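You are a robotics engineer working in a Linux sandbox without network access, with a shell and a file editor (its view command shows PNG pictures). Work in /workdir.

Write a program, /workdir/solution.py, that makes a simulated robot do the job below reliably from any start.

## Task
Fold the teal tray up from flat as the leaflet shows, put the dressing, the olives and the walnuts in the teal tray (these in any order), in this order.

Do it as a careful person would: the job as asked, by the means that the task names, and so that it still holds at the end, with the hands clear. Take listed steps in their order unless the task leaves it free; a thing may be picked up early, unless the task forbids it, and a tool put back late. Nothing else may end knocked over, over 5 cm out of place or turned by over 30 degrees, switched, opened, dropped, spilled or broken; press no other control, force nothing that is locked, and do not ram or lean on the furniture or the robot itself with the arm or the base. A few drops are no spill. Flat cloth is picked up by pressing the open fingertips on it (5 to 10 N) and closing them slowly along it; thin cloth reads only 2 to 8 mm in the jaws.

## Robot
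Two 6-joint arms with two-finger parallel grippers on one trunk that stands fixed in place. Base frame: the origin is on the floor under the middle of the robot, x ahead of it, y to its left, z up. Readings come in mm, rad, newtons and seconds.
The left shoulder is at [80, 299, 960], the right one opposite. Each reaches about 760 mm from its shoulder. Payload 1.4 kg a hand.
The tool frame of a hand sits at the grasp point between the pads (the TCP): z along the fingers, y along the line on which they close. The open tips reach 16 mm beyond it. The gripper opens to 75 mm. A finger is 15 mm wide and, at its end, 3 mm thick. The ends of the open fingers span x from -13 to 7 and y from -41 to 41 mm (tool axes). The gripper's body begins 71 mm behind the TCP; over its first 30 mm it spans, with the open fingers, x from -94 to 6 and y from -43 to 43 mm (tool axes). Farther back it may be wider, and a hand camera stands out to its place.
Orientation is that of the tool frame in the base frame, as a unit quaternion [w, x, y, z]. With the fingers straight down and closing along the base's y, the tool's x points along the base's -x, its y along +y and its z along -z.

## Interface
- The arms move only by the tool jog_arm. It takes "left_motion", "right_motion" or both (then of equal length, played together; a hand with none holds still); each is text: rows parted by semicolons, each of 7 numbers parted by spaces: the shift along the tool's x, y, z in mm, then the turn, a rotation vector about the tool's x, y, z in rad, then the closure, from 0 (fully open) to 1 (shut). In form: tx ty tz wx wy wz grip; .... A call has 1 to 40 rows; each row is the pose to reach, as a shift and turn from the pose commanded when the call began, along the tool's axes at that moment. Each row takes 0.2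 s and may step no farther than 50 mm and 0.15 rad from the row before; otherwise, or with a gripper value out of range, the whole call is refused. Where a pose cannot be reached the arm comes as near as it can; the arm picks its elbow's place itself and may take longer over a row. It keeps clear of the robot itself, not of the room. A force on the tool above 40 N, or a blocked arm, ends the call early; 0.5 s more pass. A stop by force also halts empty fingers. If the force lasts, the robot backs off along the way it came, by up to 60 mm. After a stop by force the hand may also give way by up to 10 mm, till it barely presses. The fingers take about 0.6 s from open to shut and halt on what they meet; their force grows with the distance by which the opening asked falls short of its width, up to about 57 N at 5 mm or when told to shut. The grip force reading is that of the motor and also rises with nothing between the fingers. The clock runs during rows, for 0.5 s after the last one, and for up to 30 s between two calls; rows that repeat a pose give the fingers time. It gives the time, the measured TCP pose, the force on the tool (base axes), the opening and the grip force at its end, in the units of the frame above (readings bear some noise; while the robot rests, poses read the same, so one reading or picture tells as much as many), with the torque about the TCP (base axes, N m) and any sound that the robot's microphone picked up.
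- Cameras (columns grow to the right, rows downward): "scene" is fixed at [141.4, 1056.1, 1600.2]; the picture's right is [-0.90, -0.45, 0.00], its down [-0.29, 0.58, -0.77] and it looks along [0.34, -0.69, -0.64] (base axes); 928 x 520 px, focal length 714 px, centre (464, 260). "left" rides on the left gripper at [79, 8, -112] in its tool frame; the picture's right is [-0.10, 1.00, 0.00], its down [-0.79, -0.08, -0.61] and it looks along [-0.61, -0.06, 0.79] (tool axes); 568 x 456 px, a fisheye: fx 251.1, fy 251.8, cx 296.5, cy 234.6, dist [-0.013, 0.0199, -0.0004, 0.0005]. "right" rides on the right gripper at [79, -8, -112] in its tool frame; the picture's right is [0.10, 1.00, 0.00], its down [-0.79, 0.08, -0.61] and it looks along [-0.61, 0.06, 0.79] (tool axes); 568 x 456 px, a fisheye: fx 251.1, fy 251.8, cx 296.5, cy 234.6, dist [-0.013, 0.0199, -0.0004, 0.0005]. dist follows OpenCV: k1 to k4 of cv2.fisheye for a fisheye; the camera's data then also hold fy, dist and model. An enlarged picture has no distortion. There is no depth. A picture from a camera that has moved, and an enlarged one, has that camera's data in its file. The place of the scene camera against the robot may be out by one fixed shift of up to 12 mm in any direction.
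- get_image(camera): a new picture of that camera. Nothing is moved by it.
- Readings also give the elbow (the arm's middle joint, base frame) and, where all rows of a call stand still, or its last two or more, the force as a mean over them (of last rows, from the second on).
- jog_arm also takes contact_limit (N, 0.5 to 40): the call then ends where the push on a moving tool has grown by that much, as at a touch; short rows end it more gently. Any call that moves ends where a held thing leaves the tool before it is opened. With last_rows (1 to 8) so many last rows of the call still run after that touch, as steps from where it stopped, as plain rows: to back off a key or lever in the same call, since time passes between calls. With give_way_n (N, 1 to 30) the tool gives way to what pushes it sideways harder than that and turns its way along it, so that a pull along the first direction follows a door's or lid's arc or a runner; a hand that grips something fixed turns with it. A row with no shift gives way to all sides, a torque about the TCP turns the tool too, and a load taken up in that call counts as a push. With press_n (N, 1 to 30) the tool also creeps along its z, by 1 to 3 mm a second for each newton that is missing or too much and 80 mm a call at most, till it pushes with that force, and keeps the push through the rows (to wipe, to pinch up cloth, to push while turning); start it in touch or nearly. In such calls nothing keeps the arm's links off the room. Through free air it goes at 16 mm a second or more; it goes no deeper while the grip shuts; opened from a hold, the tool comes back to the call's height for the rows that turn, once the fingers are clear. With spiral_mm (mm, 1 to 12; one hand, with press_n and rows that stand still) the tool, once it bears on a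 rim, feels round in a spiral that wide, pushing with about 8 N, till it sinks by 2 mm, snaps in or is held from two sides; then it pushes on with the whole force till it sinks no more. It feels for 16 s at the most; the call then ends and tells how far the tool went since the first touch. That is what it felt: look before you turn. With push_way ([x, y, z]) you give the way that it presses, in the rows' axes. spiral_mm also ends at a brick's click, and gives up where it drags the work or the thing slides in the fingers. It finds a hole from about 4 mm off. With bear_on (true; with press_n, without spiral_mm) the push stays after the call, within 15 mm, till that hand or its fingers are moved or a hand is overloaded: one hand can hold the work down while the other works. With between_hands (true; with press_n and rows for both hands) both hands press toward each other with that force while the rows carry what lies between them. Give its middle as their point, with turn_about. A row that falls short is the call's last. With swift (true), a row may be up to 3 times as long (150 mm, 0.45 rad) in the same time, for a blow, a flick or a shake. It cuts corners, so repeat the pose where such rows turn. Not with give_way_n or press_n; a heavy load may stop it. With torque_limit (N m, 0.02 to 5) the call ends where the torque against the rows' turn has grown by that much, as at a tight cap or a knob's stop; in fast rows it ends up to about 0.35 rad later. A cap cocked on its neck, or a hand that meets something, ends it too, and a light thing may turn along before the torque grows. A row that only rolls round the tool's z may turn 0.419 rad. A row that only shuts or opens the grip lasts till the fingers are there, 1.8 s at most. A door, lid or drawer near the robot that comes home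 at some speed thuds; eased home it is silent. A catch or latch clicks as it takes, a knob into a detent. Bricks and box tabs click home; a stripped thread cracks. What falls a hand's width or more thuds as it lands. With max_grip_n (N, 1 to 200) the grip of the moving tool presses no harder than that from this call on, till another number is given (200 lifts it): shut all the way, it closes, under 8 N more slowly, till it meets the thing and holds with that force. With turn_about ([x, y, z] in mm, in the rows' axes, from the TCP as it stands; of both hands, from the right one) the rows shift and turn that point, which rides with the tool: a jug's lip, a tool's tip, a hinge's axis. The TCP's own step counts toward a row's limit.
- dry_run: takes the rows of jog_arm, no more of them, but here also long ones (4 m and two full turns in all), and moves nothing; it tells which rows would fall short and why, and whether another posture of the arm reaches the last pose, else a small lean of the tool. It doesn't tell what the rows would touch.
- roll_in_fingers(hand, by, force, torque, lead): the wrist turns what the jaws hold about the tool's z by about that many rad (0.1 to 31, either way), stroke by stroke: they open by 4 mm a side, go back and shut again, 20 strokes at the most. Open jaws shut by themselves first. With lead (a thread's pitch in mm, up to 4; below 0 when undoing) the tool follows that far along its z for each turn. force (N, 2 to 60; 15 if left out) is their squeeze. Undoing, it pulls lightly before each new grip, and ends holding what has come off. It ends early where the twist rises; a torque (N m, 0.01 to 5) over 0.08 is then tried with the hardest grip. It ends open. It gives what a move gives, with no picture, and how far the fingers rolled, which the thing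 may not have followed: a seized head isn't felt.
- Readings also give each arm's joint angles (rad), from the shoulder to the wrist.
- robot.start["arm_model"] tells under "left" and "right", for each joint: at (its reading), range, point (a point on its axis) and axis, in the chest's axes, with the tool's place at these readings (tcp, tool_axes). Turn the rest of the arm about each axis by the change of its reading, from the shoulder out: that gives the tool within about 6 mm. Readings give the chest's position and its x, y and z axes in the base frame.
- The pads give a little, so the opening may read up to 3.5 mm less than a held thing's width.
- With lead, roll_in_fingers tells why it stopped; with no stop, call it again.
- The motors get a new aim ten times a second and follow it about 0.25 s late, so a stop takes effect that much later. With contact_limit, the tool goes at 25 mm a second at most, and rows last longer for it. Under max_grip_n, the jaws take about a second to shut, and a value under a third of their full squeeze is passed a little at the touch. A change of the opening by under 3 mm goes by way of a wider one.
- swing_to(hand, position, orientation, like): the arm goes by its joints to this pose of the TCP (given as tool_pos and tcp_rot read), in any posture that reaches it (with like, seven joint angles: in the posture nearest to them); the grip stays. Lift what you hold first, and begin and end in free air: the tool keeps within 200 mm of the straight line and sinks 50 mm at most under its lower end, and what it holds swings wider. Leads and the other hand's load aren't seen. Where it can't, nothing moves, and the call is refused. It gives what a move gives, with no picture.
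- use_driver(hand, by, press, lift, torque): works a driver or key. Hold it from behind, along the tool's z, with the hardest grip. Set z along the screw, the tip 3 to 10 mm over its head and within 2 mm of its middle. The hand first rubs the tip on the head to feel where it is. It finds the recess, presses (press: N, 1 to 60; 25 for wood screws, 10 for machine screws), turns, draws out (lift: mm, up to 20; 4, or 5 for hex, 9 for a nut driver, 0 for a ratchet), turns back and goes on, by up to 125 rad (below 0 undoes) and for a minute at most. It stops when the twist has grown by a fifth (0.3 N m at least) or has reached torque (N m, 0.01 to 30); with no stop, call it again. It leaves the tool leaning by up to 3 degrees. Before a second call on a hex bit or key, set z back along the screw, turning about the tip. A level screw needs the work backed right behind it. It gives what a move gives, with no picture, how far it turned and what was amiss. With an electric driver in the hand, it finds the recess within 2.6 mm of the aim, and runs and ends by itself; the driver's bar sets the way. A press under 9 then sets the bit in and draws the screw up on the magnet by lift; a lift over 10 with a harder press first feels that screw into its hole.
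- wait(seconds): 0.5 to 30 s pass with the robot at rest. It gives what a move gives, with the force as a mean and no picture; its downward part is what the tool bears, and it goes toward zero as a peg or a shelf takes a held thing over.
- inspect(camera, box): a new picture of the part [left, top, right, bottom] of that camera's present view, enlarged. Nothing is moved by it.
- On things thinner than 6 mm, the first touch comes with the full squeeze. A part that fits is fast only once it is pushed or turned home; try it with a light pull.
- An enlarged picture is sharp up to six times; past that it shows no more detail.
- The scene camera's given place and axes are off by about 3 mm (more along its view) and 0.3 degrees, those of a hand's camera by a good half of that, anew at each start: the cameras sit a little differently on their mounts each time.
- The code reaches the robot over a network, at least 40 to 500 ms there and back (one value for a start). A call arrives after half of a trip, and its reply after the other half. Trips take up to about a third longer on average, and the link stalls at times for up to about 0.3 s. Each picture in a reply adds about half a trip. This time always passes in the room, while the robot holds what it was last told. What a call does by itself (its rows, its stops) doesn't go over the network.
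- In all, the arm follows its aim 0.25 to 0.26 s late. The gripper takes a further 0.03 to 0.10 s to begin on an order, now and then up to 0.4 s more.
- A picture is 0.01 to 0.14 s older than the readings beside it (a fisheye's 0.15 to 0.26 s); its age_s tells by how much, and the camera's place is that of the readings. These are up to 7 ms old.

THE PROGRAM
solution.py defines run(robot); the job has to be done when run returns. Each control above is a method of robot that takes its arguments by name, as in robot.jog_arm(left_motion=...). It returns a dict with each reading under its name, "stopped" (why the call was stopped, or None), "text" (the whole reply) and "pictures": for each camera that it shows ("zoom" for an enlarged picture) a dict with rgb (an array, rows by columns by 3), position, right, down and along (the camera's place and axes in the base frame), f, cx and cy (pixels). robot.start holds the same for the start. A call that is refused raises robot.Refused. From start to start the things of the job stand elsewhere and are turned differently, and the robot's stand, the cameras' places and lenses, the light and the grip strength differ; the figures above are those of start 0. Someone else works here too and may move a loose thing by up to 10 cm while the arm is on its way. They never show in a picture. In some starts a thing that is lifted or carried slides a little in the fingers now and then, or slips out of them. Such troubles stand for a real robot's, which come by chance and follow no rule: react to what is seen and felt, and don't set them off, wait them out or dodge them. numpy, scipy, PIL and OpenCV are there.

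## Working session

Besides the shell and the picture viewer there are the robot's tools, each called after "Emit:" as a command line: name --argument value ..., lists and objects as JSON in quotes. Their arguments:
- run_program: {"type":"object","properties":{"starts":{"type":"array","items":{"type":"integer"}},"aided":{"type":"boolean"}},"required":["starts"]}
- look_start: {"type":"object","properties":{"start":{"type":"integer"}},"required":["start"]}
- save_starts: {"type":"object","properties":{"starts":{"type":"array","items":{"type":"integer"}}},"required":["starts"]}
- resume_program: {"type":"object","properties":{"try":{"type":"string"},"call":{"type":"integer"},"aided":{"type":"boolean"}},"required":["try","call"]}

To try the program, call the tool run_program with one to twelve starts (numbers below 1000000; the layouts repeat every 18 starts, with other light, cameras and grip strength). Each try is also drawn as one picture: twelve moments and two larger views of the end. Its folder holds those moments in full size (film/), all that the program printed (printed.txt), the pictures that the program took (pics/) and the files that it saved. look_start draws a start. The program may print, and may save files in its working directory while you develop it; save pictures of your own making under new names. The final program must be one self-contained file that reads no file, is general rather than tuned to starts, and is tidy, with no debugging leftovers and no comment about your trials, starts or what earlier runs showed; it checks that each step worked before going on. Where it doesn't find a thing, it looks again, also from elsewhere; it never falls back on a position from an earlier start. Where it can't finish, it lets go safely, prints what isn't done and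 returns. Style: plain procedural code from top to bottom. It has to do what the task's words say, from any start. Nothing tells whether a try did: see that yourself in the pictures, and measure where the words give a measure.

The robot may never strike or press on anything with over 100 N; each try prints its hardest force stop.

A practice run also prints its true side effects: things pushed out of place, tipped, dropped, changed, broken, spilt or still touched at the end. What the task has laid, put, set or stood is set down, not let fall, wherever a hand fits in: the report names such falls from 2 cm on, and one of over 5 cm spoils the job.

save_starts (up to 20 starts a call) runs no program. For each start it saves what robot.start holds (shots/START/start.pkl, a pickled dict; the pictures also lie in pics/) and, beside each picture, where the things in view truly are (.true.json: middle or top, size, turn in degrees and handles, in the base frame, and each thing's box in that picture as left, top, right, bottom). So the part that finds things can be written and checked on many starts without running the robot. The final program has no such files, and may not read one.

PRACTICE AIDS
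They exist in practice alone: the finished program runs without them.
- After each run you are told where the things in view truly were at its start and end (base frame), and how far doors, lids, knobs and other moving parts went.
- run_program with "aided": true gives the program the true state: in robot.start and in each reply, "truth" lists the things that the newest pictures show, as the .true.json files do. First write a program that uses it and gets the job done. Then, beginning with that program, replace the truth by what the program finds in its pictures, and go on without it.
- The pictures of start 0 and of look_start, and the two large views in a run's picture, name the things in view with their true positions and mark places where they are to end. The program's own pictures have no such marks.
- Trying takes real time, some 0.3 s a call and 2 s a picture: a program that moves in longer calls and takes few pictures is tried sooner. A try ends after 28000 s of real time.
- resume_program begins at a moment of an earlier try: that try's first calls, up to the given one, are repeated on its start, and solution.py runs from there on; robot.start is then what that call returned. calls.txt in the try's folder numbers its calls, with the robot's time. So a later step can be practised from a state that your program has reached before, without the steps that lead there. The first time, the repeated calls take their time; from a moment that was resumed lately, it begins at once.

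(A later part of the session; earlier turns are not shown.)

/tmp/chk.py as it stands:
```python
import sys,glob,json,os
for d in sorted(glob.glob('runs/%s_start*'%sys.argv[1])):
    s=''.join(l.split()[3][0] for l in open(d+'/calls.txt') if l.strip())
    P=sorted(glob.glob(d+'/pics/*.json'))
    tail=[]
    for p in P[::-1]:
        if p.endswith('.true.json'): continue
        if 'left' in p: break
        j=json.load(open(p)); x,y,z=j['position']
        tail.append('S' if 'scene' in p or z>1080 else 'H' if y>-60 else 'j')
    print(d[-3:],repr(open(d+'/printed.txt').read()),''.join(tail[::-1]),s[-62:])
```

View /tmp/m.png

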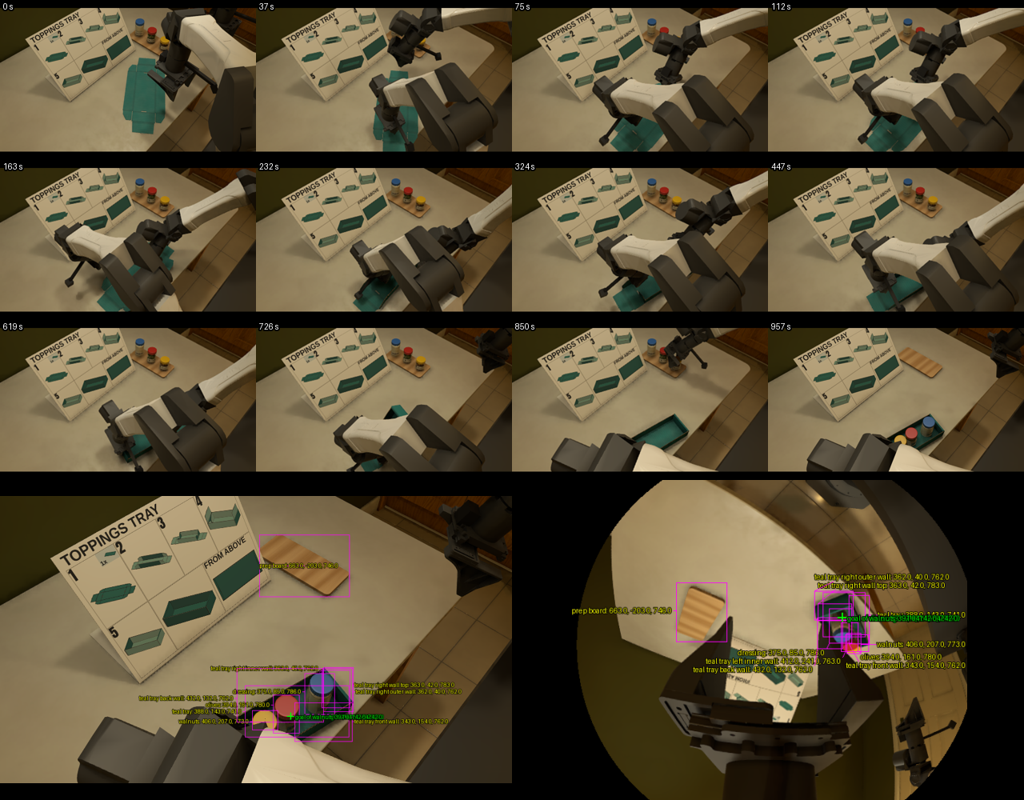

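Emit:
run_program --starts '[522,523,524,525,526,527,528,529,531,532]'

```text
start 522: the program ran to its end; ended at 815 s after 434 calls; force stops 0; side effects: none; picture: runs/118_start522/film.png
truly, at the start (base frame, mm): teal tray middle [541.0, 276.0, 741.0], turned -98.0 degrees; dressing middle [450.0, -109.0, 796.0], turned 48.0 degrees; teal tray inside top [545.0, 275.0, 742.0], turned -98.0 degrees; olives middle [528.0, -95.0, 790.0], turned 56.0 degrees; walnuts middle [607.0, -81.0, 783.0], turned 64.0 degrees; teal tray front wall middle [475.0, 285.0, 741.0], turned to -0.0 degrees (shut 90.0, open 0.0); teal tray left front ear middle [493.0, 406.0, 741.0], turned to 0.0 degrees (shut 90.0, open 0.0); teal tray right front ear middle [460.0, 163.0, 741.0], turned to 0.0 degrees (shut 90.0, open 0.0); teal tray left outer wall middle [559.0, 401.0, 741.0], turned to 0.0 degrees (shut 90.0, open 0.0); teal tray right outer wall middle [524.0, 150.0, 741.0], turned to 0.0 degrees (shut 90.0, open 0.0); teal tray left wall top middle [562.0, 424.0, 741.0], turned to -0.0 degrees (shut 90.0, open 0.0); teal tray right wall top middle [521.0, 127.0, 741.0], turned to -0.0 degrees (shut 90.0, open 0.0); teal tray left inner wall middle [565.0, 447.0, 741.0], turned to -0.0 degrees (shut 90.0, open 0.0); teal tray back wall middle [608.0, 266.0, 741.0], turned to -0.0 degrees (shut 90.0, open 0.0); teal tray right inner wall middle [518.0, 104.0, 741.0], turned to -0.0 degrees (shut 90.0, open 0.0); teal tray left back ear middle [623.0, 388.0, 741.0], turned to 0.0 degrees (shut 90.0, open 0.0)
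truly, at the end (base frame, mm): teal tray middle [427.0, 173.0, 741.0], turned -105.0 degrees; dressing middle [437.0, 235.0, 786.0], turned 91.0 degrees; teal tray inside top [431.0, 172.0, 742.0], turned -105.0 degrees; olives middle [425.0, 187.0, 780.0], turned 99.0 degrees; walnuts middle [412.0, 124.0, 773.0], turned 111.0 degrees; teal tray left wall top middle [454.0, 273.0, 783.0], turned to 87.7 degrees (shut 90.0, open 0.0); teal tray left outer wall middle [455.0, 275.0, 762.0], turned to 89.3 degrees (shut 90.0, open 0.0); teal tray left inner wall middle [453.0, 270.0, 763.0], turned to 91.3 degrees (shut 90.0, open 0.0); teal tray front wall middle [383.0, 185.0, 762.0], turned to 90.5 degrees (shut 90.0, open 0.0); teal tray right wall top middle [400.0, 73.0, 783.0], turned to 93.3 degrees (shut 90.0, open 0.0); prep board middle [528.0, -95.0, 746.0], turned 100.0 degrees; teal tray right outer wall middle [399.0, 71.0, 762.0], turned to 89.3 degrees (shut 90.0, open 0.0); teal tray right inner wall middle [400.0, 76.0, 762.0], turned to 85.7 degrees (shut 90.0, open 0.0); teal tray back wall middle [471.0, 161.0, 762.0], turned to 90.2 degrees (shut 90.0, open 0.0)
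truly, parts that move: teal tray front wall turns from 90 (shut) to 0 (open) degrees: -0 at the start, -0 to 147.3 on the way, 90.5 at the end; teal tray left front ear turns from 90 (shut) to 0 (open) degrees: 0 at the start, -23.9 to 160.1 on the way, 89.4 at the end; teal tray right front ear turns from 90 (shut) to 0 (open) degrees: 0 at the start, -23.9 to 172 on the way, 89.4 at the end; teal tray left outer wall turns from 90 (shut) to 0 (open) degrees: 0 at the start, 0 to 90.7 on the way, 89.3 at the end; teal tray right outer wall turns from 90 (shut) to 0 (open) degrees: 0 at the start, -0.1 to 90.7 on the way, 89.3 at the end; teal tray left wall top turns from 90 (shut) to 0 (open) degrees: -0 at the start, -0 to 103.3 on the way, 87.7 at the end; teal tray right wall top turns from 90 (shut) to 0 (open) degrees: -0 at the start, -0 to 103.7 on the way, 93.3 at the end; teal tray left inner wall turns from 90 (shut) to 0 (open) degrees: -0 at the start, -0 to 107.9 on the way, 91.3 at the end

start 523: the program ran to its end; ended at 798 s after 423 calls; force stops 0; side effects: none; picture: runs/118_start523/film.png
truly, at the start (base frame, mm): teal tray middle [381.0, 89.0, 741.0], turned -50.0 degrees; dressing middle [462.0, -272.0, 796.0], turned -159.0 degrees; teal tray inside top [384.0, 91.0, 742.0], turned -50.0 degrees; olives middle [385.0, -248.0, 790.0], turned -151.0 degrees; walnuts middle [309.0, -225.0, 783.0], turned -143.0 degrees; teal tray left front ear middle [252.0, 140.0, 741.0], turned to 0.0 degrees (shut 90.0, open 0.0); teal tray front wall middle [330.0, 45.0, 741.0], turned to -0.0 degrees (shut 90.0, open 0.0); teal tray left outer wall middle [299.0, 186.0, 741.0], turned to 0.0 degrees (shut 90.0,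 open 0.0); teal tray left wall top middle [284.0, 203.0, 741.0], turned to -0.0 degrees (shut 90.0, open 0.0); teal tray left inner wall middle [269.0, 221.0, 741.0], turned to -0.0 degrees (shut 90.0, open 0.0); teal tray left back ear middle [352.0, 224.0, 741.0], turned to 0.0 degrees (shut 90.0, open 0.0); teal tray back wall middle [433.0, 132.0, 741.0], turned to -0.0 degrees (shut 90.0, open 0.0); teal tray right front ear middle [411.0, -47.0, 741.0], turned to 0.0 degrees (shut 90.0, open 0.0); teal tray right outer wall middle [463.0, -8.0, 741.0], turned to 0.0 degrees (shut 90.0, open 0.0); teal tray right wall top middle [478.0, -26.0, 741.0], turned to -0.0 degrees (shut 90.0, open 0.0); teal tray right back ear middle [510.0, 37.0, 741.0], turned to 0.0 degrees (shut 90.0, open 0.0)
truly, at the end (base frame, mm): teal tray middle [360.0, 145.0, 741.0], turned -104.0 degrees; dressing middle [347.0, 94.0, 786.0], turned -99.0 degrees; teal tray inside top [364.0, 144.0, 742.0], turned -104.0 degrees; olives middle [367.0, 158.0, 780.0], turned -114.0 degrees; walnuts middle [386.0, 216.0, 773.0], turned -140.0 degrees; prep board middle [385.0, -249.0, 746.0], turned -107.0 degrees; teal tray left wall top middle [385.0, 246.0, 783.0], turned to 90.4 degrees (shut 90.0, open 0.0); teal tray left outer wall middle [385.0, 248.0, 762.0], turned to 89.3 degrees (shut 90.0, open 0.0); teal tray left inner wall middle [384.0, 243.0, 763.0], turned to 88.6 degrees (shut 90.0, open 0.0); teal tray right wall top middle [336.0, 44.0, 783.0], turned to 92.5 degrees (shut 90.0, open 0.0); teal tray right outer wall middle [335.0, 42.0, 762.0], turned to 89.3 degrees (shut 90.0, open 0.0); teal tray right back ear middle [362.0, 38.0, 760.0], turned to 89.4 degrees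 (shut 90.0, open 0.0); teal tray right inner wall middle [337.0, 47.0, 762.0], turned to 86.5 degrees (shut 90.0, open 0.0); teal tray front wall middle [316.0, 156.0, 762.0], turned to 89.7 degrees (shut 90.0, open 0.0); teal tray back wall middle [405.0, 134.0, 762.0], turned to 90.0 degrees (shut 90.0, open 0.0)
truly, parts that move: teal tray left front ear turns from 90 (shut) to 0 (open) degrees: 0 at the start, -22.6 to 166.1 on the way, 89.3 at the end; teal tray front wall turns from 90 (shut) to 0 (open) degrees: -0 at the start, -0.1 to 146.8 on the way, 89.7 at the end; teal tray left outer wall turns from 90 (shut) to 0 (open) degrees: 0 at the start, -0.1 to 90.7 on the way, 89.3 at the end; teal tray left wall top turns from 90 (shut) to 0 (open) degrees: -0 at the start, -0 to 102.4 on the way, 90.4 at the end; teal tray left inner wall turns from 90 (shut) to 0 (open) degrees: -0 at the start, -0 to 105 on the way, 88.6 at the end; teal tray left back ear turns from 90 (shut) to 0 (open) degrees: 0 at the start, -11.9 to 172 on the way, 89.3 at the end; teal tray back wall turns from 90 (shut) to 0 (open) degrees: -0 at the start, -0 to 143 on the way, 90 at the end; teal tray right front ear turns from 90 (shut) to 0 (open) degrees: 0 at the start, -22.6 to 169.7 on the way, 89.3 at the end

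start 524: the program ran to its end; ended at 868 s after 412 calls; force stops 0; side effects: none; picture: runs/118_start524/film.png
truly, at the start (base frame, mm): teal tray middle [413.0, 118.0, 741.0], turned -82.0 degrees; dressing middle [659.0, -130.0, 796.0], turned -46.0 degrees; teal tray inside top [417.0, 118.0, 742.0], turned -82.0 degrees; olives middle [667.0, -209.0, 790.0], turned -38.0 degrees; walnuts middle [675.0, -289.0, 783.0], turned -30.0 degrees; teal tray front wall middle [347.0, 109.0, 741.0], turned to -0.0 degrees (shut 90.0, open 0.0); teal tray left front ear middle [332.0, 230.0, 741.0], turned to 0.0 degrees (shut 90.0, open 0.0); teal tray right front ear middle [365.0, -12.0, 741.0], turned to 0.0 degrees (shut 90.0, open 0.0); teal tray left outer wall middle [396.0, 244.0, 741.0], turned to 0.0 degrees (shut 90.0, open 0.0); teal tray back wall middle [480.0, 127.0, 741.0], turned to -0.0 degrees (shut 90.0, open 0.0); teal tray left wall top middle [393.0, 267.0, 741.0], turned to -0.0 degrees (shut 90.0, open 0.0); teal tray right outer wall middle [431.0, -8.0, 741.0], turned to 0.0 degrees (shut 90.0, open 0.0); teal tray left inner wall middle [390.0, 289.0, 741.0], turned to -0.0 degrees (shut 90.0, open 0.0); teal tray right wall top middle [434.0, -31.0, 741.0], turned to -0.0 degrees (shut 90.0, open 0.0); teal tray left back ear middle [461.0, 248.0, 741.0], turned to 0.0 degrees (shut 90.0, open 0.0); teal tray right inner wall middle [437.0, -53.0, 741.0], turned to -0.0 degrees (shut 90.0, open 0.0)
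truly, at the end (base frame, mm): teal tray middle [380.0, 147.0, 741.0], turned -103.0 degrees; dressing middle [370.0, 99.0, 786.0], turned 8.0 degrees; teal tray inside top [384.0, 146.0, 742.0], turned -103.0 degrees; olives middle [390.0, 216.0, 780.0], turned 23.0 degrees; walnuts middle [380.0, 167.0, 773.0], turned 38.0 degrees; teal tray left wall top middle [404.0, 248.0, 783.0], turned to 90.1 degrees (shut 90.0, open 0.0); teal tray left outer wall middle [405.0, 251.0, 762.0], turned to 89.3 degrees (shut 90.0, open 0.0); teal tray left inner wall middle [404.0, 246.0, 763.0], turned to 88.9 degrees (shut 90.0, open 0.0); teal tray right wall top middle [357.0, 46.0, 783.0], turned to 92.7 degrees (shut 90.0, open 0.0); teal tray right outer wall middle [356.0, 44.0, 762.0], turned to 89.3 degrees (shut 90.0, open 0.0); teal tray right inner wall middle [357.0, 49.0, 762.0], turned to 86.3 degrees (shut 90.0, open 0.0); teal tray front wall middle [335.0, 158.0, 762.0], turned to 89.6 degrees (shut 90.0, open 0.0); teal tray back wall middle [425.0, 137.0, 762.0], turned to 90.8 degrees (shut 90.0, open 0.0); prep board middle [667.0, -209.0, 746.0], turned 6.0 degrees
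truly, parts that move: teal tray front wall turns from 90 (shut) to 0 (open) degrees: -0 at the start, -0.1 to 150.9 on the way, 89.6 at the end; teal tray left front ear turns from 90 (shut) to 0 (open) degrees: 0 at the start, -33.8 to 171.3 on the way, 89.4 at the end; teal tray right front ear turns from 90 (shut) to 0 (open) degrees: 0 at the start, -33.8 to 171.3 on the way, 89.4 at the end; teal tray left outer wall turns from 90 (shut) to 0 (open) degrees: 0 at the start, 0 to 90.8 on the way, 89.3 at the end; teal tray back wall turns from 90 (shut) to 0 (open) degrees: -0 at the start, -0 to 162.7 on the way, 90.8 at the end; teal tray left wall top turns from 90 (shut) to 0 (open) degrees: -0 at the start, -0 to 102.4 on the way, 90.1 at the end; teal tray right outer wall turns from 90 (shut) to 0 (open) degrees: 0 at the start, 0 to 90.8 on the way, 89.3 at the end; teal tray left inner wall turns from 90 (shut) to 0 (open) degrees: -0 at the start, -0 to 105.8 on the way, 88.9 at the end

start 525: the program ran to its end; ended at 783 s after 417 calls; force stops 0; side effects: none; picture: runs/118_start525/film.png
truly, at the start (base frame, mm): teal tray middle [507.0, 178.0, 741.0], turned -122.0 degrees; dressing middle [542.0, -125.0, 796.0], turned -127.0 degrees; teal tray inside top [511.0, 176.0, 742.0], turned -122.0 degrees; olives middle [464.0, -145.0, 790.0], turned -119.0 degrees; walnuts middle [387.0, -165.0, 783.0], turned -111.0 degrees; teal tray right front ear middle [387.0, 109.0, 741.0], turned to 0.0 degrees (shut 90.0, open 0.0); teal tray front wall middle [450.0, 214.0, 741.0], turned to -0.0 degrees (shut 90.0, open 0.0); teal tray right outer wall middle [439.0, 71.0, 741.0], turned to 0.0 degrees (shut 90.0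, open 0.0); teal tray right wall top middle [427.0, 51.0, 741.0], turned to -0.0 degrees (shut 90.0, open 0.0); teal tray right inner wall middle [415.0, 32.0, 741.0], turned to -0.0 degrees (shut 90.0, open 0.0); teal tray left front ear middle [517.0, 317.0, 741.0], turned to 0.0 degrees (shut 90.0, open 0.0); teal tray right back ear middle [497.0, 40.0, 741.0], turned to 0.0 degrees (shut 90.0, open 0.0); teal tray back wall middle [564.0, 142.0, 741.0], turned to -0.0 degrees (shut 90.0, open 0.0); teal tray left outer wall middle [575.0, 286.0, 741.0], turned to 0.0 degrees (shut 90.0, open 0.0); teal tray left wall top middle [587.0, 305.0, 741.0], turned to -0.0 degrees (shut 90.0, open 0.0); teal tray left inner wall middle [600.0, 324.0, 741.0], turned to -0.0 degrees (shut 90.0, open 0.0)
truly, at the end (base frame, mm): teal tray middle [383.0, 144.0, 741.0], turned -102.0 degrees; dressing middle [372.0, 90.0, 786.0], turned -77.0 degrees; teal tray inside top [387.0, 143.0, 742.0], turned -102.0 degrees; olives middle [383.0, 162.0, 780.0], turned -71.0 degrees; walnuts middle [390.0, 212.0, 773.0], turned -72.0 degrees; teal tray left wall top middle [404.0, 246.0, 783.0], turned to 87.9 degrees (shut 90.0, open 0.0); teal tray left outer wall middle [405.0, 248.0, 762.0], turned to 89.3 degrees (shut 90.0, open 0.0); prep board middle [464.0, -145.0, 746.0], turned -75.0 degrees; teal tray left inner wall middle [403.0, 243.0, 763.0], turned to 91.1 degrees (shut 90.0, open 0.0); teal tray right wall top middle [362.0, 42.0, 783.0], turned to 90.8 degrees (shut 90.0, open 0.0); teal tray right outer wall middle [362.0, 40.0, 762.0], turned to 89.3 degrees (shut 90.0, open 0.0); teal tray right front ear middle [336.0, 48.0, 760.0], turned to 89.4 degrees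 (shut 90.0, open 0.0); teal tray right inner wall middle [363.0, 45.0, 763.0], turned to 88.2 degrees (shut 90.0, open 0.0); teal tray front wall middle [338.0, 153.0, 762.0], turned to 90.5 degrees (shut 90.0, open 0.0); teal tray back wall middle [428.0, 135.0, 762.0], turned to 91.5 degrees (shut 90.0, open 0.0)
truly, parts that move: teal tray right front ear turns from 90 (shut) to 0 (open) degrees: 0 at the start, -20.9 to 162.2 on the way, 89.4 at the end; teal tray front wall turns from 90 (shut) to 0 (open) degrees: -0 at the start, -0.1 to 146.2 on the way, 90.5 at the end; teal tray right outer wall turns from 90 (shut) to 0 (open) degrees: 0 at the start, -0.1 to 90.8 on the way, 89.3 at the end; teal tray right wall top turns from 90 (shut) to 0 (open) degrees: -0 at the start, -0 to 103.5 on the way, 90.8 at the end; teal tray right inner wall turns from 90 (shut) to 0 (open) degrees: -0 at the start, -0 to 105.1 on the way, 88.2 at the end; teal tray left front ear turns from 90 (shut) to 0 (open) degrees: 0 at the start, -20.9 to 172 on the way, 89.4 at the end; teal tray right back ear turns from 90 (shut) to 0 (open) degrees: 0 at the start, -17.8 to 172 on the way, 89.4 at the end; teal tray back wall turns from 90 (shut) to 0 (open) degrees: -0 at the start, -0 to 145.1 on the way, 91.5 at the end

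start 526: the program ran to its end; ended at 781 s after 428 calls; force stops 0; side effects: none; picture: runs/118_start526/film.png
truly, at the start (base frame, mm): teal tray middle [437.0, 168.0, 741.0], turned 117.0 degrees; dressing middle [339.0, -148.0, 796.0], turned 33.0 degrees; teal tray inside top [434.0, 166.0, 742.0], turned 117.0 degrees; olives middle [419.0, -155.0, 790.0], turned 41.0 degrees; walnuts middle [499.0, -162.0, 783.0], turned 49.0 degrees; teal tray right back ear middle [324.0, 248.0, 741.0], turned to 0.0 degrees (shut 90.0, open 0.0); teal tray back wall middle [377.0, 138.0, 741.0], turned to -0.0 degrees (shut 90.0, open 0.0); teal tray right outer wall middle [381.0, 281.0, 741.0], turned to 0.0 degrees (shut 90.0, open 0.0); teal tray right wall top middle [370.0, 302.0, 741.0], turned to -0.0 degrees (shut 90.0, open 0.0); teal tray right inner wall middle [360.0, 323.0, 741.0], turned to -0.0 degrees (shut 90.0, open 0.0); teal tray left back ear middle [434.0, 29.0, 741.0], turned to 0.0 degrees (shut 90.0, open 0.0); teal tray right front ear middle [441.0, 307.0, 741.0], turned to 0.0 degrees (shut 90.0, open 0.0); teal tray front wall middle [497.0, 198.0, 741.0], turned to -0.0 degrees (shut 90.0, open 0.0); teal tray left outer wall middle [494.0, 54.0, 741.0], turned to 0.0 degrees (shut 90.0, open 0.0); teal tray left wall top middle [505.0, 33.0, 741.0], turned to -0.0 degrees (shut 90.0, open 0.0); teal tray left inner wall middle [515.0, 13.0, 741.0], turned to -0.0 degrees (shut 90.0, open 0.0)
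truly, at the end (base frame, mm): teal tray middle [379.0, 139.0, 741.0], turned 83.0 degrees; dressing middle [387.0, 211.0, 786.0], turned 56.0 degrees; teal tray inside top [375.0, 140.0, 742.0], turned 83.0 degrees; olives middle [380.0, 158.0, 780.0], turned 91.0 degrees; walnuts middle [369.0, 87.0, 773.0], turned 104.0 degrees; prep board middle [419.0, -155.0, 746.0], turned 85.0 degrees; teal tray right wall top middle [391.0, 242.0, 783.0], turned to 87.5 degrees (shut 90.0, open 0.0); teal tray right outer wall middle [391.0, 244.0, 762.0], turned to 89.3 degrees (shut 90.0, open 0.0); teal tray right inner wall middle [390.0, 239.0, 763.0], turned to 91.5 degrees (shut 90.0, open 0.0); teal tray left wall top middle [366.0, 36.0, 783.0], turned to 92.3 degrees (shut 90.0, open 0.0); teal tray left outer wall middle [366.0, 34.0, 762.0], turned to 89.3 degrees (shut 90.0, open 0.0); teal tray left inner wall middle [367.0, 39.0, 762.0], turned to 86.7 degrees (shut 90.0, open 0.0); teal tray back wall middle [333.0, 144.0, 762.0], turned to 90.3 degrees (shut 90.0, open 0.0); teal tray front wall middle [424.0, 134.0, 762.0], turned to 90.8 degrees (shut 90.0, open 0.0); tray leaflet middle [672.0, 261.0, 873.0], turned -88.0 degrees
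truly, parts that move: teal tray right back ear turns from 90 (shut) to 0 (open) degrees: 0 at the start, -24.4 to 172 on the way, 89.4 at the end; teal tray back wall turns from 90 (shut) to 0 (open) degrees: -0 at the start, -0.1 to 147.4 on the way, 90.3 at the end; teal tray right outer wall turns from 90 (shut) to 0 (open) degrees: 0 at the start, -0.1 to 90.7 on the way, 89.3 at the end; teal tray right wall top turns from 90 (shut) to 0 (open) degrees: -0 at the start, -0 to 103.2 on the way, 87.5 at the end; teal tray right inner wall turns from 90 (shut) to 0 (open) degrees: -0 at the start, -0 to 109.2 on the way, 91.5 at the end; teal tray left back ear turns from 90 (shut) to 0 (open) degrees: 0 at the start, -24.4 to 158.9 on the way, 89.4 at the end; teal tray right front ear turns from 90 (shut) to 0 (open) degrees: 0 at the start, -23.2 to 159.2 on the way, 89.4 at the end; teal tray front wall turns from 90 (shut) to 0 (open) degrees: -0 at the start, -0 to 147.1 on the way, 90.8 at the end

start 527: the program ran to its end; ended at 833 s after 419 calls; force stops 0; side effects: none; picture: runs/118_start527/film.png
truly, at the start (base frame, mm): teal tray middle [330.0, 266.0, 741.0], turned 109.0 degrees; dressing middle [367.0, -253.0, 796.0], turned 149.0 degrees; teal tray inside top [326.0, 264.0, 742.0], turned 109.0 degrees; olives middle [338.0, -178.0, 790.0], turned 157.0 degrees; walnuts middle [309.0, -104.0, 783.0], turned 165.0 degrees; teal tray back wall middle [267.0, 243.0, 741.0], turned to -0.0 degrees (shut 90.0, open 0.0); teal tray left outer wall middle [372.0, 146.0, 741.0], turned to 0.0 degrees (shut 90.0, open 0.0); teal tray left back ear middle [309.0, 128.0, 741.0], turned to 0.0 degrees (shut 90.0,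 open 0.0); teal tray front wall middle [393.0, 288.0, 741.0], turned to -0.0 degrees (shut 90.0, open 0.0); teal tray left wall top middle [380.0, 124.0, 741.0], turned to -0.0 degrees (shut 90.0, open 0.0); teal tray left front ear middle [432.0, 172.0, 741.0], turned to 0.0 degrees (shut 90.0, open 0.0); teal tray left inner wall middle [388.0, 103.0, 741.0], turned to -0.0 degrees (shut 90.0, open 0.0); teal tray right outer wall middle [288.0, 385.0, 741.0], turned to 0.0 degrees (shut 90.0, open 0.0); teal tray right back ear middle [228.0, 359.0, 741.0], turned to 0.0 degrees (shut 90.0, open 0.0); teal tray right front ear middle [351.0, 403.0, 741.0], turned to 0.0 degrees (shut 90.0, open 0.0); teal tray right wall top middle [280.0, 407.0, 741.0], turned to -0.0 degrees (shut 90.0, open 0.0)
truly, at the end (base frame, mm): teal tray middle [368.0, 178.0, 741.0], turned 76.0 degrees; dressing middle [372.0, 190.0, 786.0], turned 167.0 degrees; teal tray inside top [364.0, 179.0, 742.0], turned 76.0 degrees; olives middle [390.0, 244.0, 780.0], turned 169.0 degrees; walnuts middle [354.0, 126.0, 773.0], turned 166.0 degrees; prep board middle [338.0, -179.0, 746.0], turned -159.0 degrees; teal tray right wall top middle [394.0, 279.0, 783.0], turned to 87.1 degrees (shut 90.0, open 0.0); teal tray right outer wall middle [394.0, 281.0, 762.0], turned to 89.3 degrees (shut 90.0, open 0.0); teal tray right inner wall middle [393.0, 276.0, 763.0], turned to 91.8 degrees (shut 90.0, open 0.0); teal tray back wall middle [323.0, 190.0, 762.0], turned to 89.7 degrees (shut 90.0, open 0.0); teal tray left wall top middle [343.0, 78.0, 783.0], turned to 90.6 degrees (shut 90.0, open 0.0); teal tray left outer wall middle [342.0, 75.0, 762.0], turned to 89.3 degrees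 (shut 90.0, open 0.0); teal tray left front ear middle [369.0, 71.0, 760.0], turned to 89.3 degrees (shut 90.0, open 0.0); teal tray left inner wall middle [343.0, 80.0, 763.0], turned to 88.4 degrees (shut 90.0, open 0.0); teal tray front wall middle [413.0, 167.0, 762.0], turned to 90.0 degrees (shut 90.0, open 0.0); tray leaflet middle [619.0, 221.0, 873.0], turned -99.0 degrees
truly, parts that move: teal tray back wall turns from 90 (shut) to 0 (open) degrees: -0 at the start, -0 to 151.1 on the way, 89.7 at the end; teal tray left outer wall turns from 90 (shut) to 0 (open) degrees: 0 at the start, -0.1 to 90.7 on the way, 89.3 at the end; teal tray left back ear turns from 90 (shut) to 0 (open) degrees: 0 at the start, -35.2 to 172 on the way, 89.4 at the end; teal tray front wall turns from 90 (shut) to 0 (open) degrees: -0 at the start, -0 to 139.9 on the way, 90 at the end; teal tray left wall top turns from 90 (shut) to 0 (open) degrees: -0 at the start, -0 to 103.1 on the way, 90.6 at the end; teal tray left front ear turns from 90 (shut) to 0 (open) degrees: 0 at the start, -5.2 to 159.7 on the way, 89.3 at the end; teal tray left inner wall turns from 90 (shut) to 0 (open) degrees: -0 at the start, -0 to 109.6 on the way, 88.4 at the end; teal tray right outer wall turns from 90 (shut) to 0 (open) degrees: 0 at the start, 0 to 90.6 on the way, 89.3 at the end

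start 528: the program ran to its end; ended at 874 s after 442 calls; force stops 2, the hardest at 40 N; side effects: none; picture: runs/118_start528/film.png
truly, at the start (base frame, mm): teal tray middle [499.0, 143.0, 741.0], turned -47.0 degrees; dressing middle [490.0, -166.0, 796.0], turned 56.0 degrees; teal tray inside top [501.0, 146.0, 742.0], turned -47.0 degrees; olives middle [566.0, -140.0, 790.0], turned 64.0 degrees; walnuts middle [642.0, -115.0, 783.0], turned 72.0 degrees; teal tray left front ear middle [367.0, 188.0, 741.0], turned to 0.0 degrees (shut 90.0, open 0.0); teal tray left outer wall middle [412.0, 236.0, 741.0], turned to 0.0 degrees (shut 90.0, open 0.0); teal tray left wall top middle [396.0, 253.0, 741.0], turned to -0.0 degrees (shut 90.0, open 0.0); teal tray left inner wall middle [380.0, 269.0, 741.0], turned to -0.0 degrees (shut 90.0, open 0.0); teal tray left back ear middle [463.0, 277.0, 741.0], turned to 0.0 degrees (shut 90.0, open 0.0); teal tray front wall middle [449.0, 97.0, 741.0], turned to -0.0 degrees (shut 90.0, open 0.0); teal tray back wall middle [548.0, 189.0, 741.0], turned to -0.0 degrees (shut 90.0, open 0.0); teal tray right front ear middle [534.0, 9.0, 741.0], turned to 0.0 degrees (shut 90.0, open 0.0); teal tray right outer wall middle [585.0, 50.0, 741.0], turned to 0.0 degrees (shut 90.0, open 0.0); teal tray right back ear middle [630.0, 98.0, 741.0], turned to 0.0 degrees (shut 90.0, open 0.0); teal tray right wall top middle [601.0, 33.0, 741.0], turned to -0.0 degrees (shut 90.0, open 0.0)
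truly, at the end (base frame, mm): teal tray middle [376.0, 142.0, 741.0], turned -102.0 degrees; dressing middle [393.0, 206.0, 786.0], turned 106.0 degrees; teal tray inside top [380.0, 141.0, 742.0], turned -102.0 degrees; olives middle [381.0, 154.0, 780.0], turned 114.0 degrees; walnuts middle [366.0, 90.0, 773.0], turned 122.0 degrees; teal tray left wall top middle [398.0, 244.0, 783.0], turned to 95.1 degrees (shut 90.0, open 0.0); teal tray left outer wall middle [399.0, 246.0, 762.0], turned to 89.3 degrees (shut 90.0, open 0.0); teal tray left inner wall middle [398.0, 241.0, 762.0], turned to 83.9 degrees (shut 90.0, open 0.0); teal tray right wall top middle [354.0, 41.0, 783.0], turned to 88.7 degrees (shut 90.0, open 0.0); teal tray right outer wall middle [353.0, 39.0, 762.0], turned to 89.3 degrees (shut 90.0, open 0.0); teal tray right inner wall middle [354.0, 44.0, 763.0], turned to 90.3 degrees (shut 90.0, open 0.0); teal tray right back ear middle [380.0, 35.0, 760.0], turned to 89.3 degrees (shut 90.0, open 0.0); teal tray front wall middle [331.0, 152.0, 762.0], turned to 89.8 degrees (shut 90.0, open 0.0); prep board middle [566.0, -141.0, 746.0], turned 108.0 degrees; teal tray back wall middle [421.0, 132.0, 762.0], turned to 89.9 degrees (shut 90.0, open 0.0)
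truly, parts that move: teal tray left front ear turns from 90 (shut) to 0 (open) degrees: 0 at the start, -12.9 to 169.9 on the way, 89.4 at the end; teal tray left outer wall turns from 90 (shut) to 0 (open) degrees: 0 at the start, -0.1 to 90.7 on the way, 89.3 at the end; teal tray left wall top turns from 90 (shut) to 0 (open) degrees: -0 at the start, -0 to 101.1 on the way, 95.1 at the end; teal tray left inner wall turns from 90 (shut) to 0 (open) degrees: -0 at the start, -0 to 106.5 on the way, 83.9 at the end; teal tray left back ear turns from 90 (shut) to 0 (open) degrees: 0 at the start, -6.2 to 151.9 on the way, 89.4 at the end; teal tray front wall turns from 90 (shut) to 0 (open) degrees: -0 at the start, -0 to 143.6 on the way, 89.8 at the end; teal tray back wall turns from 90 (shut) to 0 (open) degrees: -0 at the start, -0 to 140.3 on the way, 89.9 at the end; teal tray right front ear turns from 90 (shut) to 0 (open) degrees: 0 at the start, -12.9 to 160.8 on the way, 89.3 at the end

start 529: the program ran to its end; ended at 844 s after 429 calls; force stops 0; side effects: none; picture: runs/118_start529/film.png
truly, at the start (base frame, mm): teal tray middle [329.0, 133.0, 741.0], turned 44.0 degrees; dressing middle [361.0, -265.0, 796.0], turned 50.0 degrees; teal tray inside top [326.0, 136.0, 742.0], turned 44.0 degrees; olives middle [440.0, -248.0, 790.0], turned 58.0 degrees; walnuts middle [518.0, -231.0, 783.0], turned 66.0 degrees; teal tray back wall middle [283.0, 182.0, 741.0], turned to -0.0 degrees (shut 90.0, open 0.0); teal tray front wall middle [376.0, 85.0, 741.0], turned to -0.0 degrees (shut 90.0, open 0.0); teal tray left back ear middle [196.0, 96.0, 741.0], turned to 0.0 degrees (shut 90.0, open 0.0); teal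 tray left outer wall middle [238.0, 46.0, 741.0], turned to 0.0 degrees (shut 90.0, open 0.0); teal tray right back ear middle [372.0, 265.0, 741.0], turned to 0.0 degrees (shut 90.0, open 0.0); teal tray right outer wall middle [421.0, 221.0, 741.0], turned to 0.0 degrees (shut 90.0, open 0.0); teal tray left wall top middle [221.0, 29.0, 741.0], turned to -0.0 degrees (shut 90.0, open 0.0); teal tray left front ear middle [286.0, 1.0, 741.0], turned to 0.0 degrees (shut 90.0, open 0.0); teal tray right wall top middle [438.0, 238.0, 741.0], turned to -0.0 degrees (shut 90.0, open 0.0); teal tray right front ear middle [463.0, 171.0, 741.0], turned to 0.0 degrees (shut 90.0, open 0.0); teal tray left inner wall middle [204.0, 14.0, 741.0], turned to -0.0 degrees (shut 90.0, open 0.0)
truly, at the end (base frame, mm): teal tray middle [371.0, 133.0, 741.0], turned 80.0 degrees; dressing middle [378.0, 198.0, 786.0], turned 90.0 degrees; teal tray inside top [367.0, 133.0, 742.0], turned 80.0 degrees; olives middle [369.0, 146.0, 780.0], turned 123.0 degrees; walnuts middle [363.0, 82.0, 773.0], turned 131.0 degrees; teal tray right wall top middle [389.0, 235.0, 783.0], turned to 93.1 degrees (shut 90.0, open 0.0); prep board middle [440.0, -248.0, 746.0], turned 102.0 degrees; teal tray right outer wall middle [390.0, 237.0, 762.0], turned to 89.3 degrees (shut 90.0, open 0.0); teal tray right inner wall middle [389.0, 232.0, 762.0], turned to 85.9 degrees (shut 90.0, open 0.0); teal tray left wall top middle [353.0, 30.0, 783.0], turned to 91.6 degrees (shut 90.0, open 0.0); teal tray left outer wall middle [352.0, 28.0, 762.0], turned to 89.3 degrees (shut 90.0, open 0.0); teal tray left inner wall middle [353.0, 33.0, 762.0], turned to 87.4 degrees (shut 90.0, open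 0.0); teal tray left front ear middle [380.0, 26.0, 761.0], turned to 89.3 degrees (shut 90.0, open 0.0); teal tray back wall middle [326.0, 141.0, 762.0], turned to 89.8 degrees (shut 90.0, open 0.0); teal tray front wall middle [417.0, 124.0, 762.0], turned to 88.1 degrees (shut 90.0, open 0.0); tray leaflet middle [617.0, 223.0, 873.0], turned -93.0 degrees
truly, parts that move: teal tray back wall turns from 90 (shut) to 0 (open) degrees: -0 at the start, -0.2 to 147.5 on the way, 89.8 at the end; teal tray front wall turns from 90 (shut) to 0 (open) degrees: -0 at the start, -0 to 141.1 on the way, 88.1 at the end; teal tray left back ear turns from 90 (shut) to 0 (open) degrees: 0 at the start, -24.7 to 142.1 on the way, 89.4 at the end; teal tray left outer wall turns from 90 (shut) to 0 (open) degrees: 0 at the start, -0.1 to 90.8 on the way, 89.3 at the end; teal tray right back ear turns from 90 (shut) to 0 (open) degrees: 0 at the start, -24.7 to 172 on the way, 89.3 at the end; teal tray right outer wall turns from 90 (shut) to 0 (open) degrees: 0 at the start, -0.1 to 90.7 on the way, 89.3 at the end; teal tray left wall top turns from 90 (shut) to 0 (open) degrees: -0 at the start, -0 to 101.9 on the way, 91.6 at the end; teal tray left front ear turns from 90 (shut) to 0 (open) degrees: 0 at the start, -7.8 to 172 on the way, 89.3 at the end

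start 531: the program ran to its end; ended at 828 s after 432 calls; force stops 0; side effects: none; picture: runs/118_start531/film.png
truly, at the start (base frame, mm): teal tray middle [440.0, 118.0, 741.0], turned 82.0 degrees; dressing middle [433.0, -237.0, 796.0], turned 107.0 degrees; teal tray inside top [436.0, 119.0, 742.0], turned 82.0 degrees; olives middle [462.0, -163.0, 790.0], turned 115.0 degrees; walnuts middle [491.0, -88.0, 783.0], turned 123.0 degrees; teal tray back wall middle [373.0, 127.0, 741.0], turned to -0.0 degrees (shut 90.0, open 0.0); teal tray right back ear middle [391.0, 248.0, 741.0], turned to -0.0 degrees (shut 90.0, open 0.0); teal tray left back ear middle [359.0, 5.0, 741.0], turned to 0.0 degrees (shut 90.0, open 0.0); teal tray right outer wall middle [457.0, 244.0, 741.0], turned to 0.0 degrees (shut 90.0, open 0.0); teal tray right wall top middle [460.0, 267.0, 741.0], turned to -0.0 degrees (shut 90.0, open 0.0); teal tray left outer wall middle [423.0, -8.0, 741.0], turned to -0.0 degrees (shut 90.0, open 0.0); teal tray front wall middle [506.0, 109.0, 741.0], turned to -0.0 degrees (shut 90.0, open 0.0); teal tray right inner wall middle [463.0, 289.0, 741.0], turned to -0.0 degrees (shut 90.0, open 0.0); teal tray left wall top middle [419.0, -31.0, 741.0], turned to 0.0 degrees (shut 90.0, open 0.0); teal tray left inner wall middle [416.0, -53.0, 741.0], turned to 0.0 degrees (shut 90.0, open 0.0); teal tray right front ear middle [521.0, 231.0, 741.0], turned to 0.0 degrees (shut 90.0, open 0.0)
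truly, at the end (base frame, mm): teal tray middle [383.0, 198.0, 741.0], turned 76.0 degrees; dressing middle [404.0, 261.0, 786.0], turned 160.0 degrees; teal tray inside top [379.0, 199.0, 742.0], turned 76.0 degrees; olives middle [391.0, 213.0, 780.0], turned 160.0 degrees; walnuts middle [370.0, 146.0, 773.0], turned 164.0 degrees; teal tray right wall top middle [409.0, 298.0, 783.0], turned to 89.8 degrees (shut 90.0, open 0.0); teal tray right outer wall middle [409.0, 301.0, 762.0], turned to 89.3 degrees (shut 90.0, open 0.0); teal tray right inner wall middle [408.0, 296.0, 763.0], turned to 89.2 degrees (shut 90.0, open 0.0); prep board middle [462.0, -163.0, 746.0], turned 159.0 degrees; teal tray back wall middle [338.0, 209.0, 762.0], turned to 89.9 degrees (shut 90.0, open 0.0); teal tray front wall middle [427.0, 186.0, 762.0], turned to 90.6 degrees (shut 90.0, open 0.0); teal tray left wall top middle [357.0, 97.0, 783.0], turned to 89.8 degrees (shut 90.0, open 0.0); teal tray left outer wall middle [357.0, 95.0, 762.0], turned to 89.3 degrees (shut 90.0, open 0.0); teal tray left inner wall middle [358.0, 100.0, 763.0], turned to 89.2 degrees (shut 90.0, open 0.0); teal tray left back ear middle [331.0, 104.0, 760.0], turned to 89.3 degrees (shut 90.0, open 0.0)
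truly, parts that move: teal tray back wall turns from 90 (shut) to 0 (open) degrees: -0 at the start, -0.1 to 147.8 on the way, 89.9 at the end; teal tray right back ear turns from 90 (shut) to 0 (open) degrees: -0 at the start, -25.5 to 165.3 on the way, 89.3 at the end; teal tray left back ear turns from 90 (shut) to 0 (open) degrees: 0 at the start, -25.5 to 163.6 on the way, 89.3 at the end; teal tray right outer wall turns from 90 (shut) to 0 (open) degrees: 0 at the start, -0.1 to 90.7 on the way, 89.3 at the end; teal tray right wall top turns from 90 (shut) to 0 (open) degrees: -0 at the start, -0 to 103.9 on the way, 89.8 at the end; teal tray left outer wall turns from 90 (shut) to 0 (open) degrees: -0 at the start, -0.1 to 90.7 on the way, 89.3 at the end; teal tray front wall turns from 90 (shut) to 0 (open) degrees: -0 at the start, -0 to 149.6 on the way, 90.6 at the end; teal tray right inner wall turns from 90 (shut) to 0 (open) degrees: -0 at the start, -0 to 108 on the way, 89.2 at the end

start 532: the program ran to its end; ended at 919 s after 467 calls; force stops 0; side effects: none; picture: runs/118_start532/film.png
truly, at the start (base frame, mm): teal tray middle [375.0, 19.0, 741.0], turned 94.0 degrees; dressing middle [318.0, -372.0, 796.0], turned 51.0 degrees; teal tray inside top [371.0, 18.0, 742.0], turned 94.0 degrees; olives middle [396.0, -354.0, 790.0], turned 59.0 degrees; walnuts middle [474.0, -336.0, 783.0], turned 67.0 degrees; teal tray back wall middle [308.0, 14.0, 741.0], turned to -0.0 degrees (shut 90.0, open 0.0); teal tray right back ear middle [302.0, 137.0, 741.0], turned to 0.0 degrees (shut 90.0, open 0.0); teal tray right outer wall middle [366.0, 145.0, 741.0], turned to 0.0 degrees (shut 90.0, open 0.0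); teal tray left back ear middle [318.0, -108.0, 741.0], turned to 0.0 degrees (shut 90.0, open 0.0); teal tray right wall top middle [365.0, 169.0, 741.0], turned to -0.0 degrees (shut 90.0, open 0.0); teal tray front wall middle [442.0, 23.0, 741.0], turned to -0.0 degrees (shut 90.0, open 0.0); teal tray left outer wall middle [383.0, -108.0, 741.0], turned to 0.0 degrees (shut 90.0, open 0.0); teal tray right inner wall middle [363.0, 191.0, 741.0], turned to -0.0 degrees (shut 90.0, open 0.0); teal tray right front ear middle [432.0, 145.0, 741.0], turned to 0.0 degrees (shut 90.0, open 0.0); teal tray left wall top middle [385.0, -131.0, 741.0], turned to -0.0 degrees (shut 90.0, open 0.0); teal tray left inner wall middle [386.0, -154.0, 741.0], turned to -0.0 degrees (shut 90.0, open 0.0)
truly, at the end (base frame, mm): teal tray middle [360.0, 148.0, 741.0], turned 75.0 degrees; dressing middle [373.0, 208.0, 786.0], turned 101.0 degrees; teal tray inside top [356.0, 149.0, 742.0], turned 75.0 degrees; olives middle [360.0, 161.0, 780.0], turned 124.0 degrees; walnuts middle [345.0, 97.0, 773.0], turned 143.0 degrees; teal tray right wall top middle [386.0, 248.0, 783.0], turned to 91.3 degrees (shut 90.0, open 0.0); teal tray right outer wall middle [387.0, 251.0, 762.0], turned to 89.3 degrees (shut 90.0, open 0.0); teal tray right inner wall middle [386.0, 246.0, 762.0], turned to 87.7 degrees (shut 90.0, open 0.0); teal tray left wall top middle [333.0, 48.0, 783.0], turned to 92.3 degrees (shut 90.0, open 0.0); prep board middle [396.0, -354.0, 746.0], turned 103.0 degrees; teal tray left outer wall middle [333.0, 46.0, 762.0], turned to 89.3 degrees (shut 90.0, open 0.0); teal tray left inner wall middle [334.0, 51.0, 762.0], turned to 86.7 degrees (shut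 90.0, open 0.0); teal tray back wall middle [316.0, 160.0, 762.0], turned to 91.6 degrees (shut 90.0, open 0.0); teal tray front wall middle [404.0, 136.0, 762.0], turned to 91.1 degrees (shut 90.0, open 0.0); tray leaflet middle [582.0, 167.0, 873.0], turned -84.0 degrees
truly, parts that move: teal tray back wall turns from 90 (shut) to 0 (open) degrees: -0 at the start, -0.1 to 148.1 on the way, 91.6 at the end; teal tray right back ear turns from 90 (shut) to 0 (open) degrees: 0 at the start, -26.3 to 167.3 on the way, 89.4 at the end; teal tray right outer wall turns from 90 (shut) to 0 (open) degrees: 0 at the start, -1 to 90.8 on the way, 89.3 at the end; teal tray left back ear turns from 90 (shut) to 0 (open) degrees: 0 at the start, -26.3 to 171.9 on the way, 89.4 at the end; teal tray right wall top turns from 90 (shut) to 0 (open) degrees: -0 at the start, -0 to 102.8 on the way, 91.3 at the end; teal tray front wall turns from 90 (shut) to 0 (open) degrees: -0 at the start, -0 to 145.4 on the way, 91.1 at the end; teal tray left outer wall turns from 90 (shut) to 0 (open) degrees: 0 at the start, 0 to 90.8 on the way, 89.3 at the end; teal tray right inner wall turns from 90 (shut) to 0 (open) degrees: -0 at the start, -0 to 107.6 on the way, 87.7 at the end
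```

```bash
cd /workdir && python3 /tmp/chk.py 118; cmp solution.py solution_v117.py && echo same; python3 -m py_compile solution.py && echo compiles; wc -l solution.py; grep -nE "open\(|truth|pickle|np\.load|imwrite|\.save\(" solution.py
```

```text
522 '' SjjjSjjHSjjHS jjjjjjjjjgjjjjgjgjgjjjjgjjjjjjgjgjgjjjjgjjjjjgjgjgjjjjgjjjjjgj
523 '' SjjHSjjHSjjjHS jjjjjjjjgjjjjgjgjgjjjjgjjjjjgjgjgjjjjgjjjjjgjgjgjgjjjjgjjjjjgj
524 '' SjjHSjjjHSjjHS jjjjjjjjgjjjjgjgjgjjjjgjjjjjgjgjgjgjjjjgjjjjjgjgjgjjjjgjjjjjgj
525 '' SjjjSjjHSjjHS jjjjjjjjjjgjjjjgjgjgjjjjgjjjjjgjgjgjjjjgjjjjjgjgjgjjjjgjjjjjgj
526 '' SjjjSjjHSjjHS jjjjjjjjjgjjjjgjgjgjjjjgjjjjjjgjgjgjjjjgjjjjjgjgjgjjjjgjjjjjgj
527 '' SjjHSjjHSjjHS jjjjjjjjjjgjjjjgjgjgjjjjgjjjjjgjgjgjjjjgjjjjjgjgjgjjjjgjjjjjgj
528 '' SjjjSjjHSjjjS jjjjjjjjjjgjjjjgjgjgjjjjgjjjjjgjgjgjjjjgjjjjjgjgjgjjjjgjjjjjgj
529 '' SjjjSjjHSjjjjHS jjjjjjgjjjjgjgjgjjjjgjjjjjgjgjgjjjjgjjjjjgjgjgjgjgjjjjgjjjjjgj
531 '' SjjHSjjHSjjHS jjjjjjjjjjgjjjjgjgjgjjjjgjjjjjgjgjgjjjjgjjjjjgjgjgjjjjgjjjjjgj
532 '' SjjHSjjHSjjHS jjjjjjjjjgjjjjgjgjgjjjjgjjjjjgjgjgjjjjgjjjjjgjgjgjjjjjgjjjjjgj
same
compiles
1327 solution.py
```

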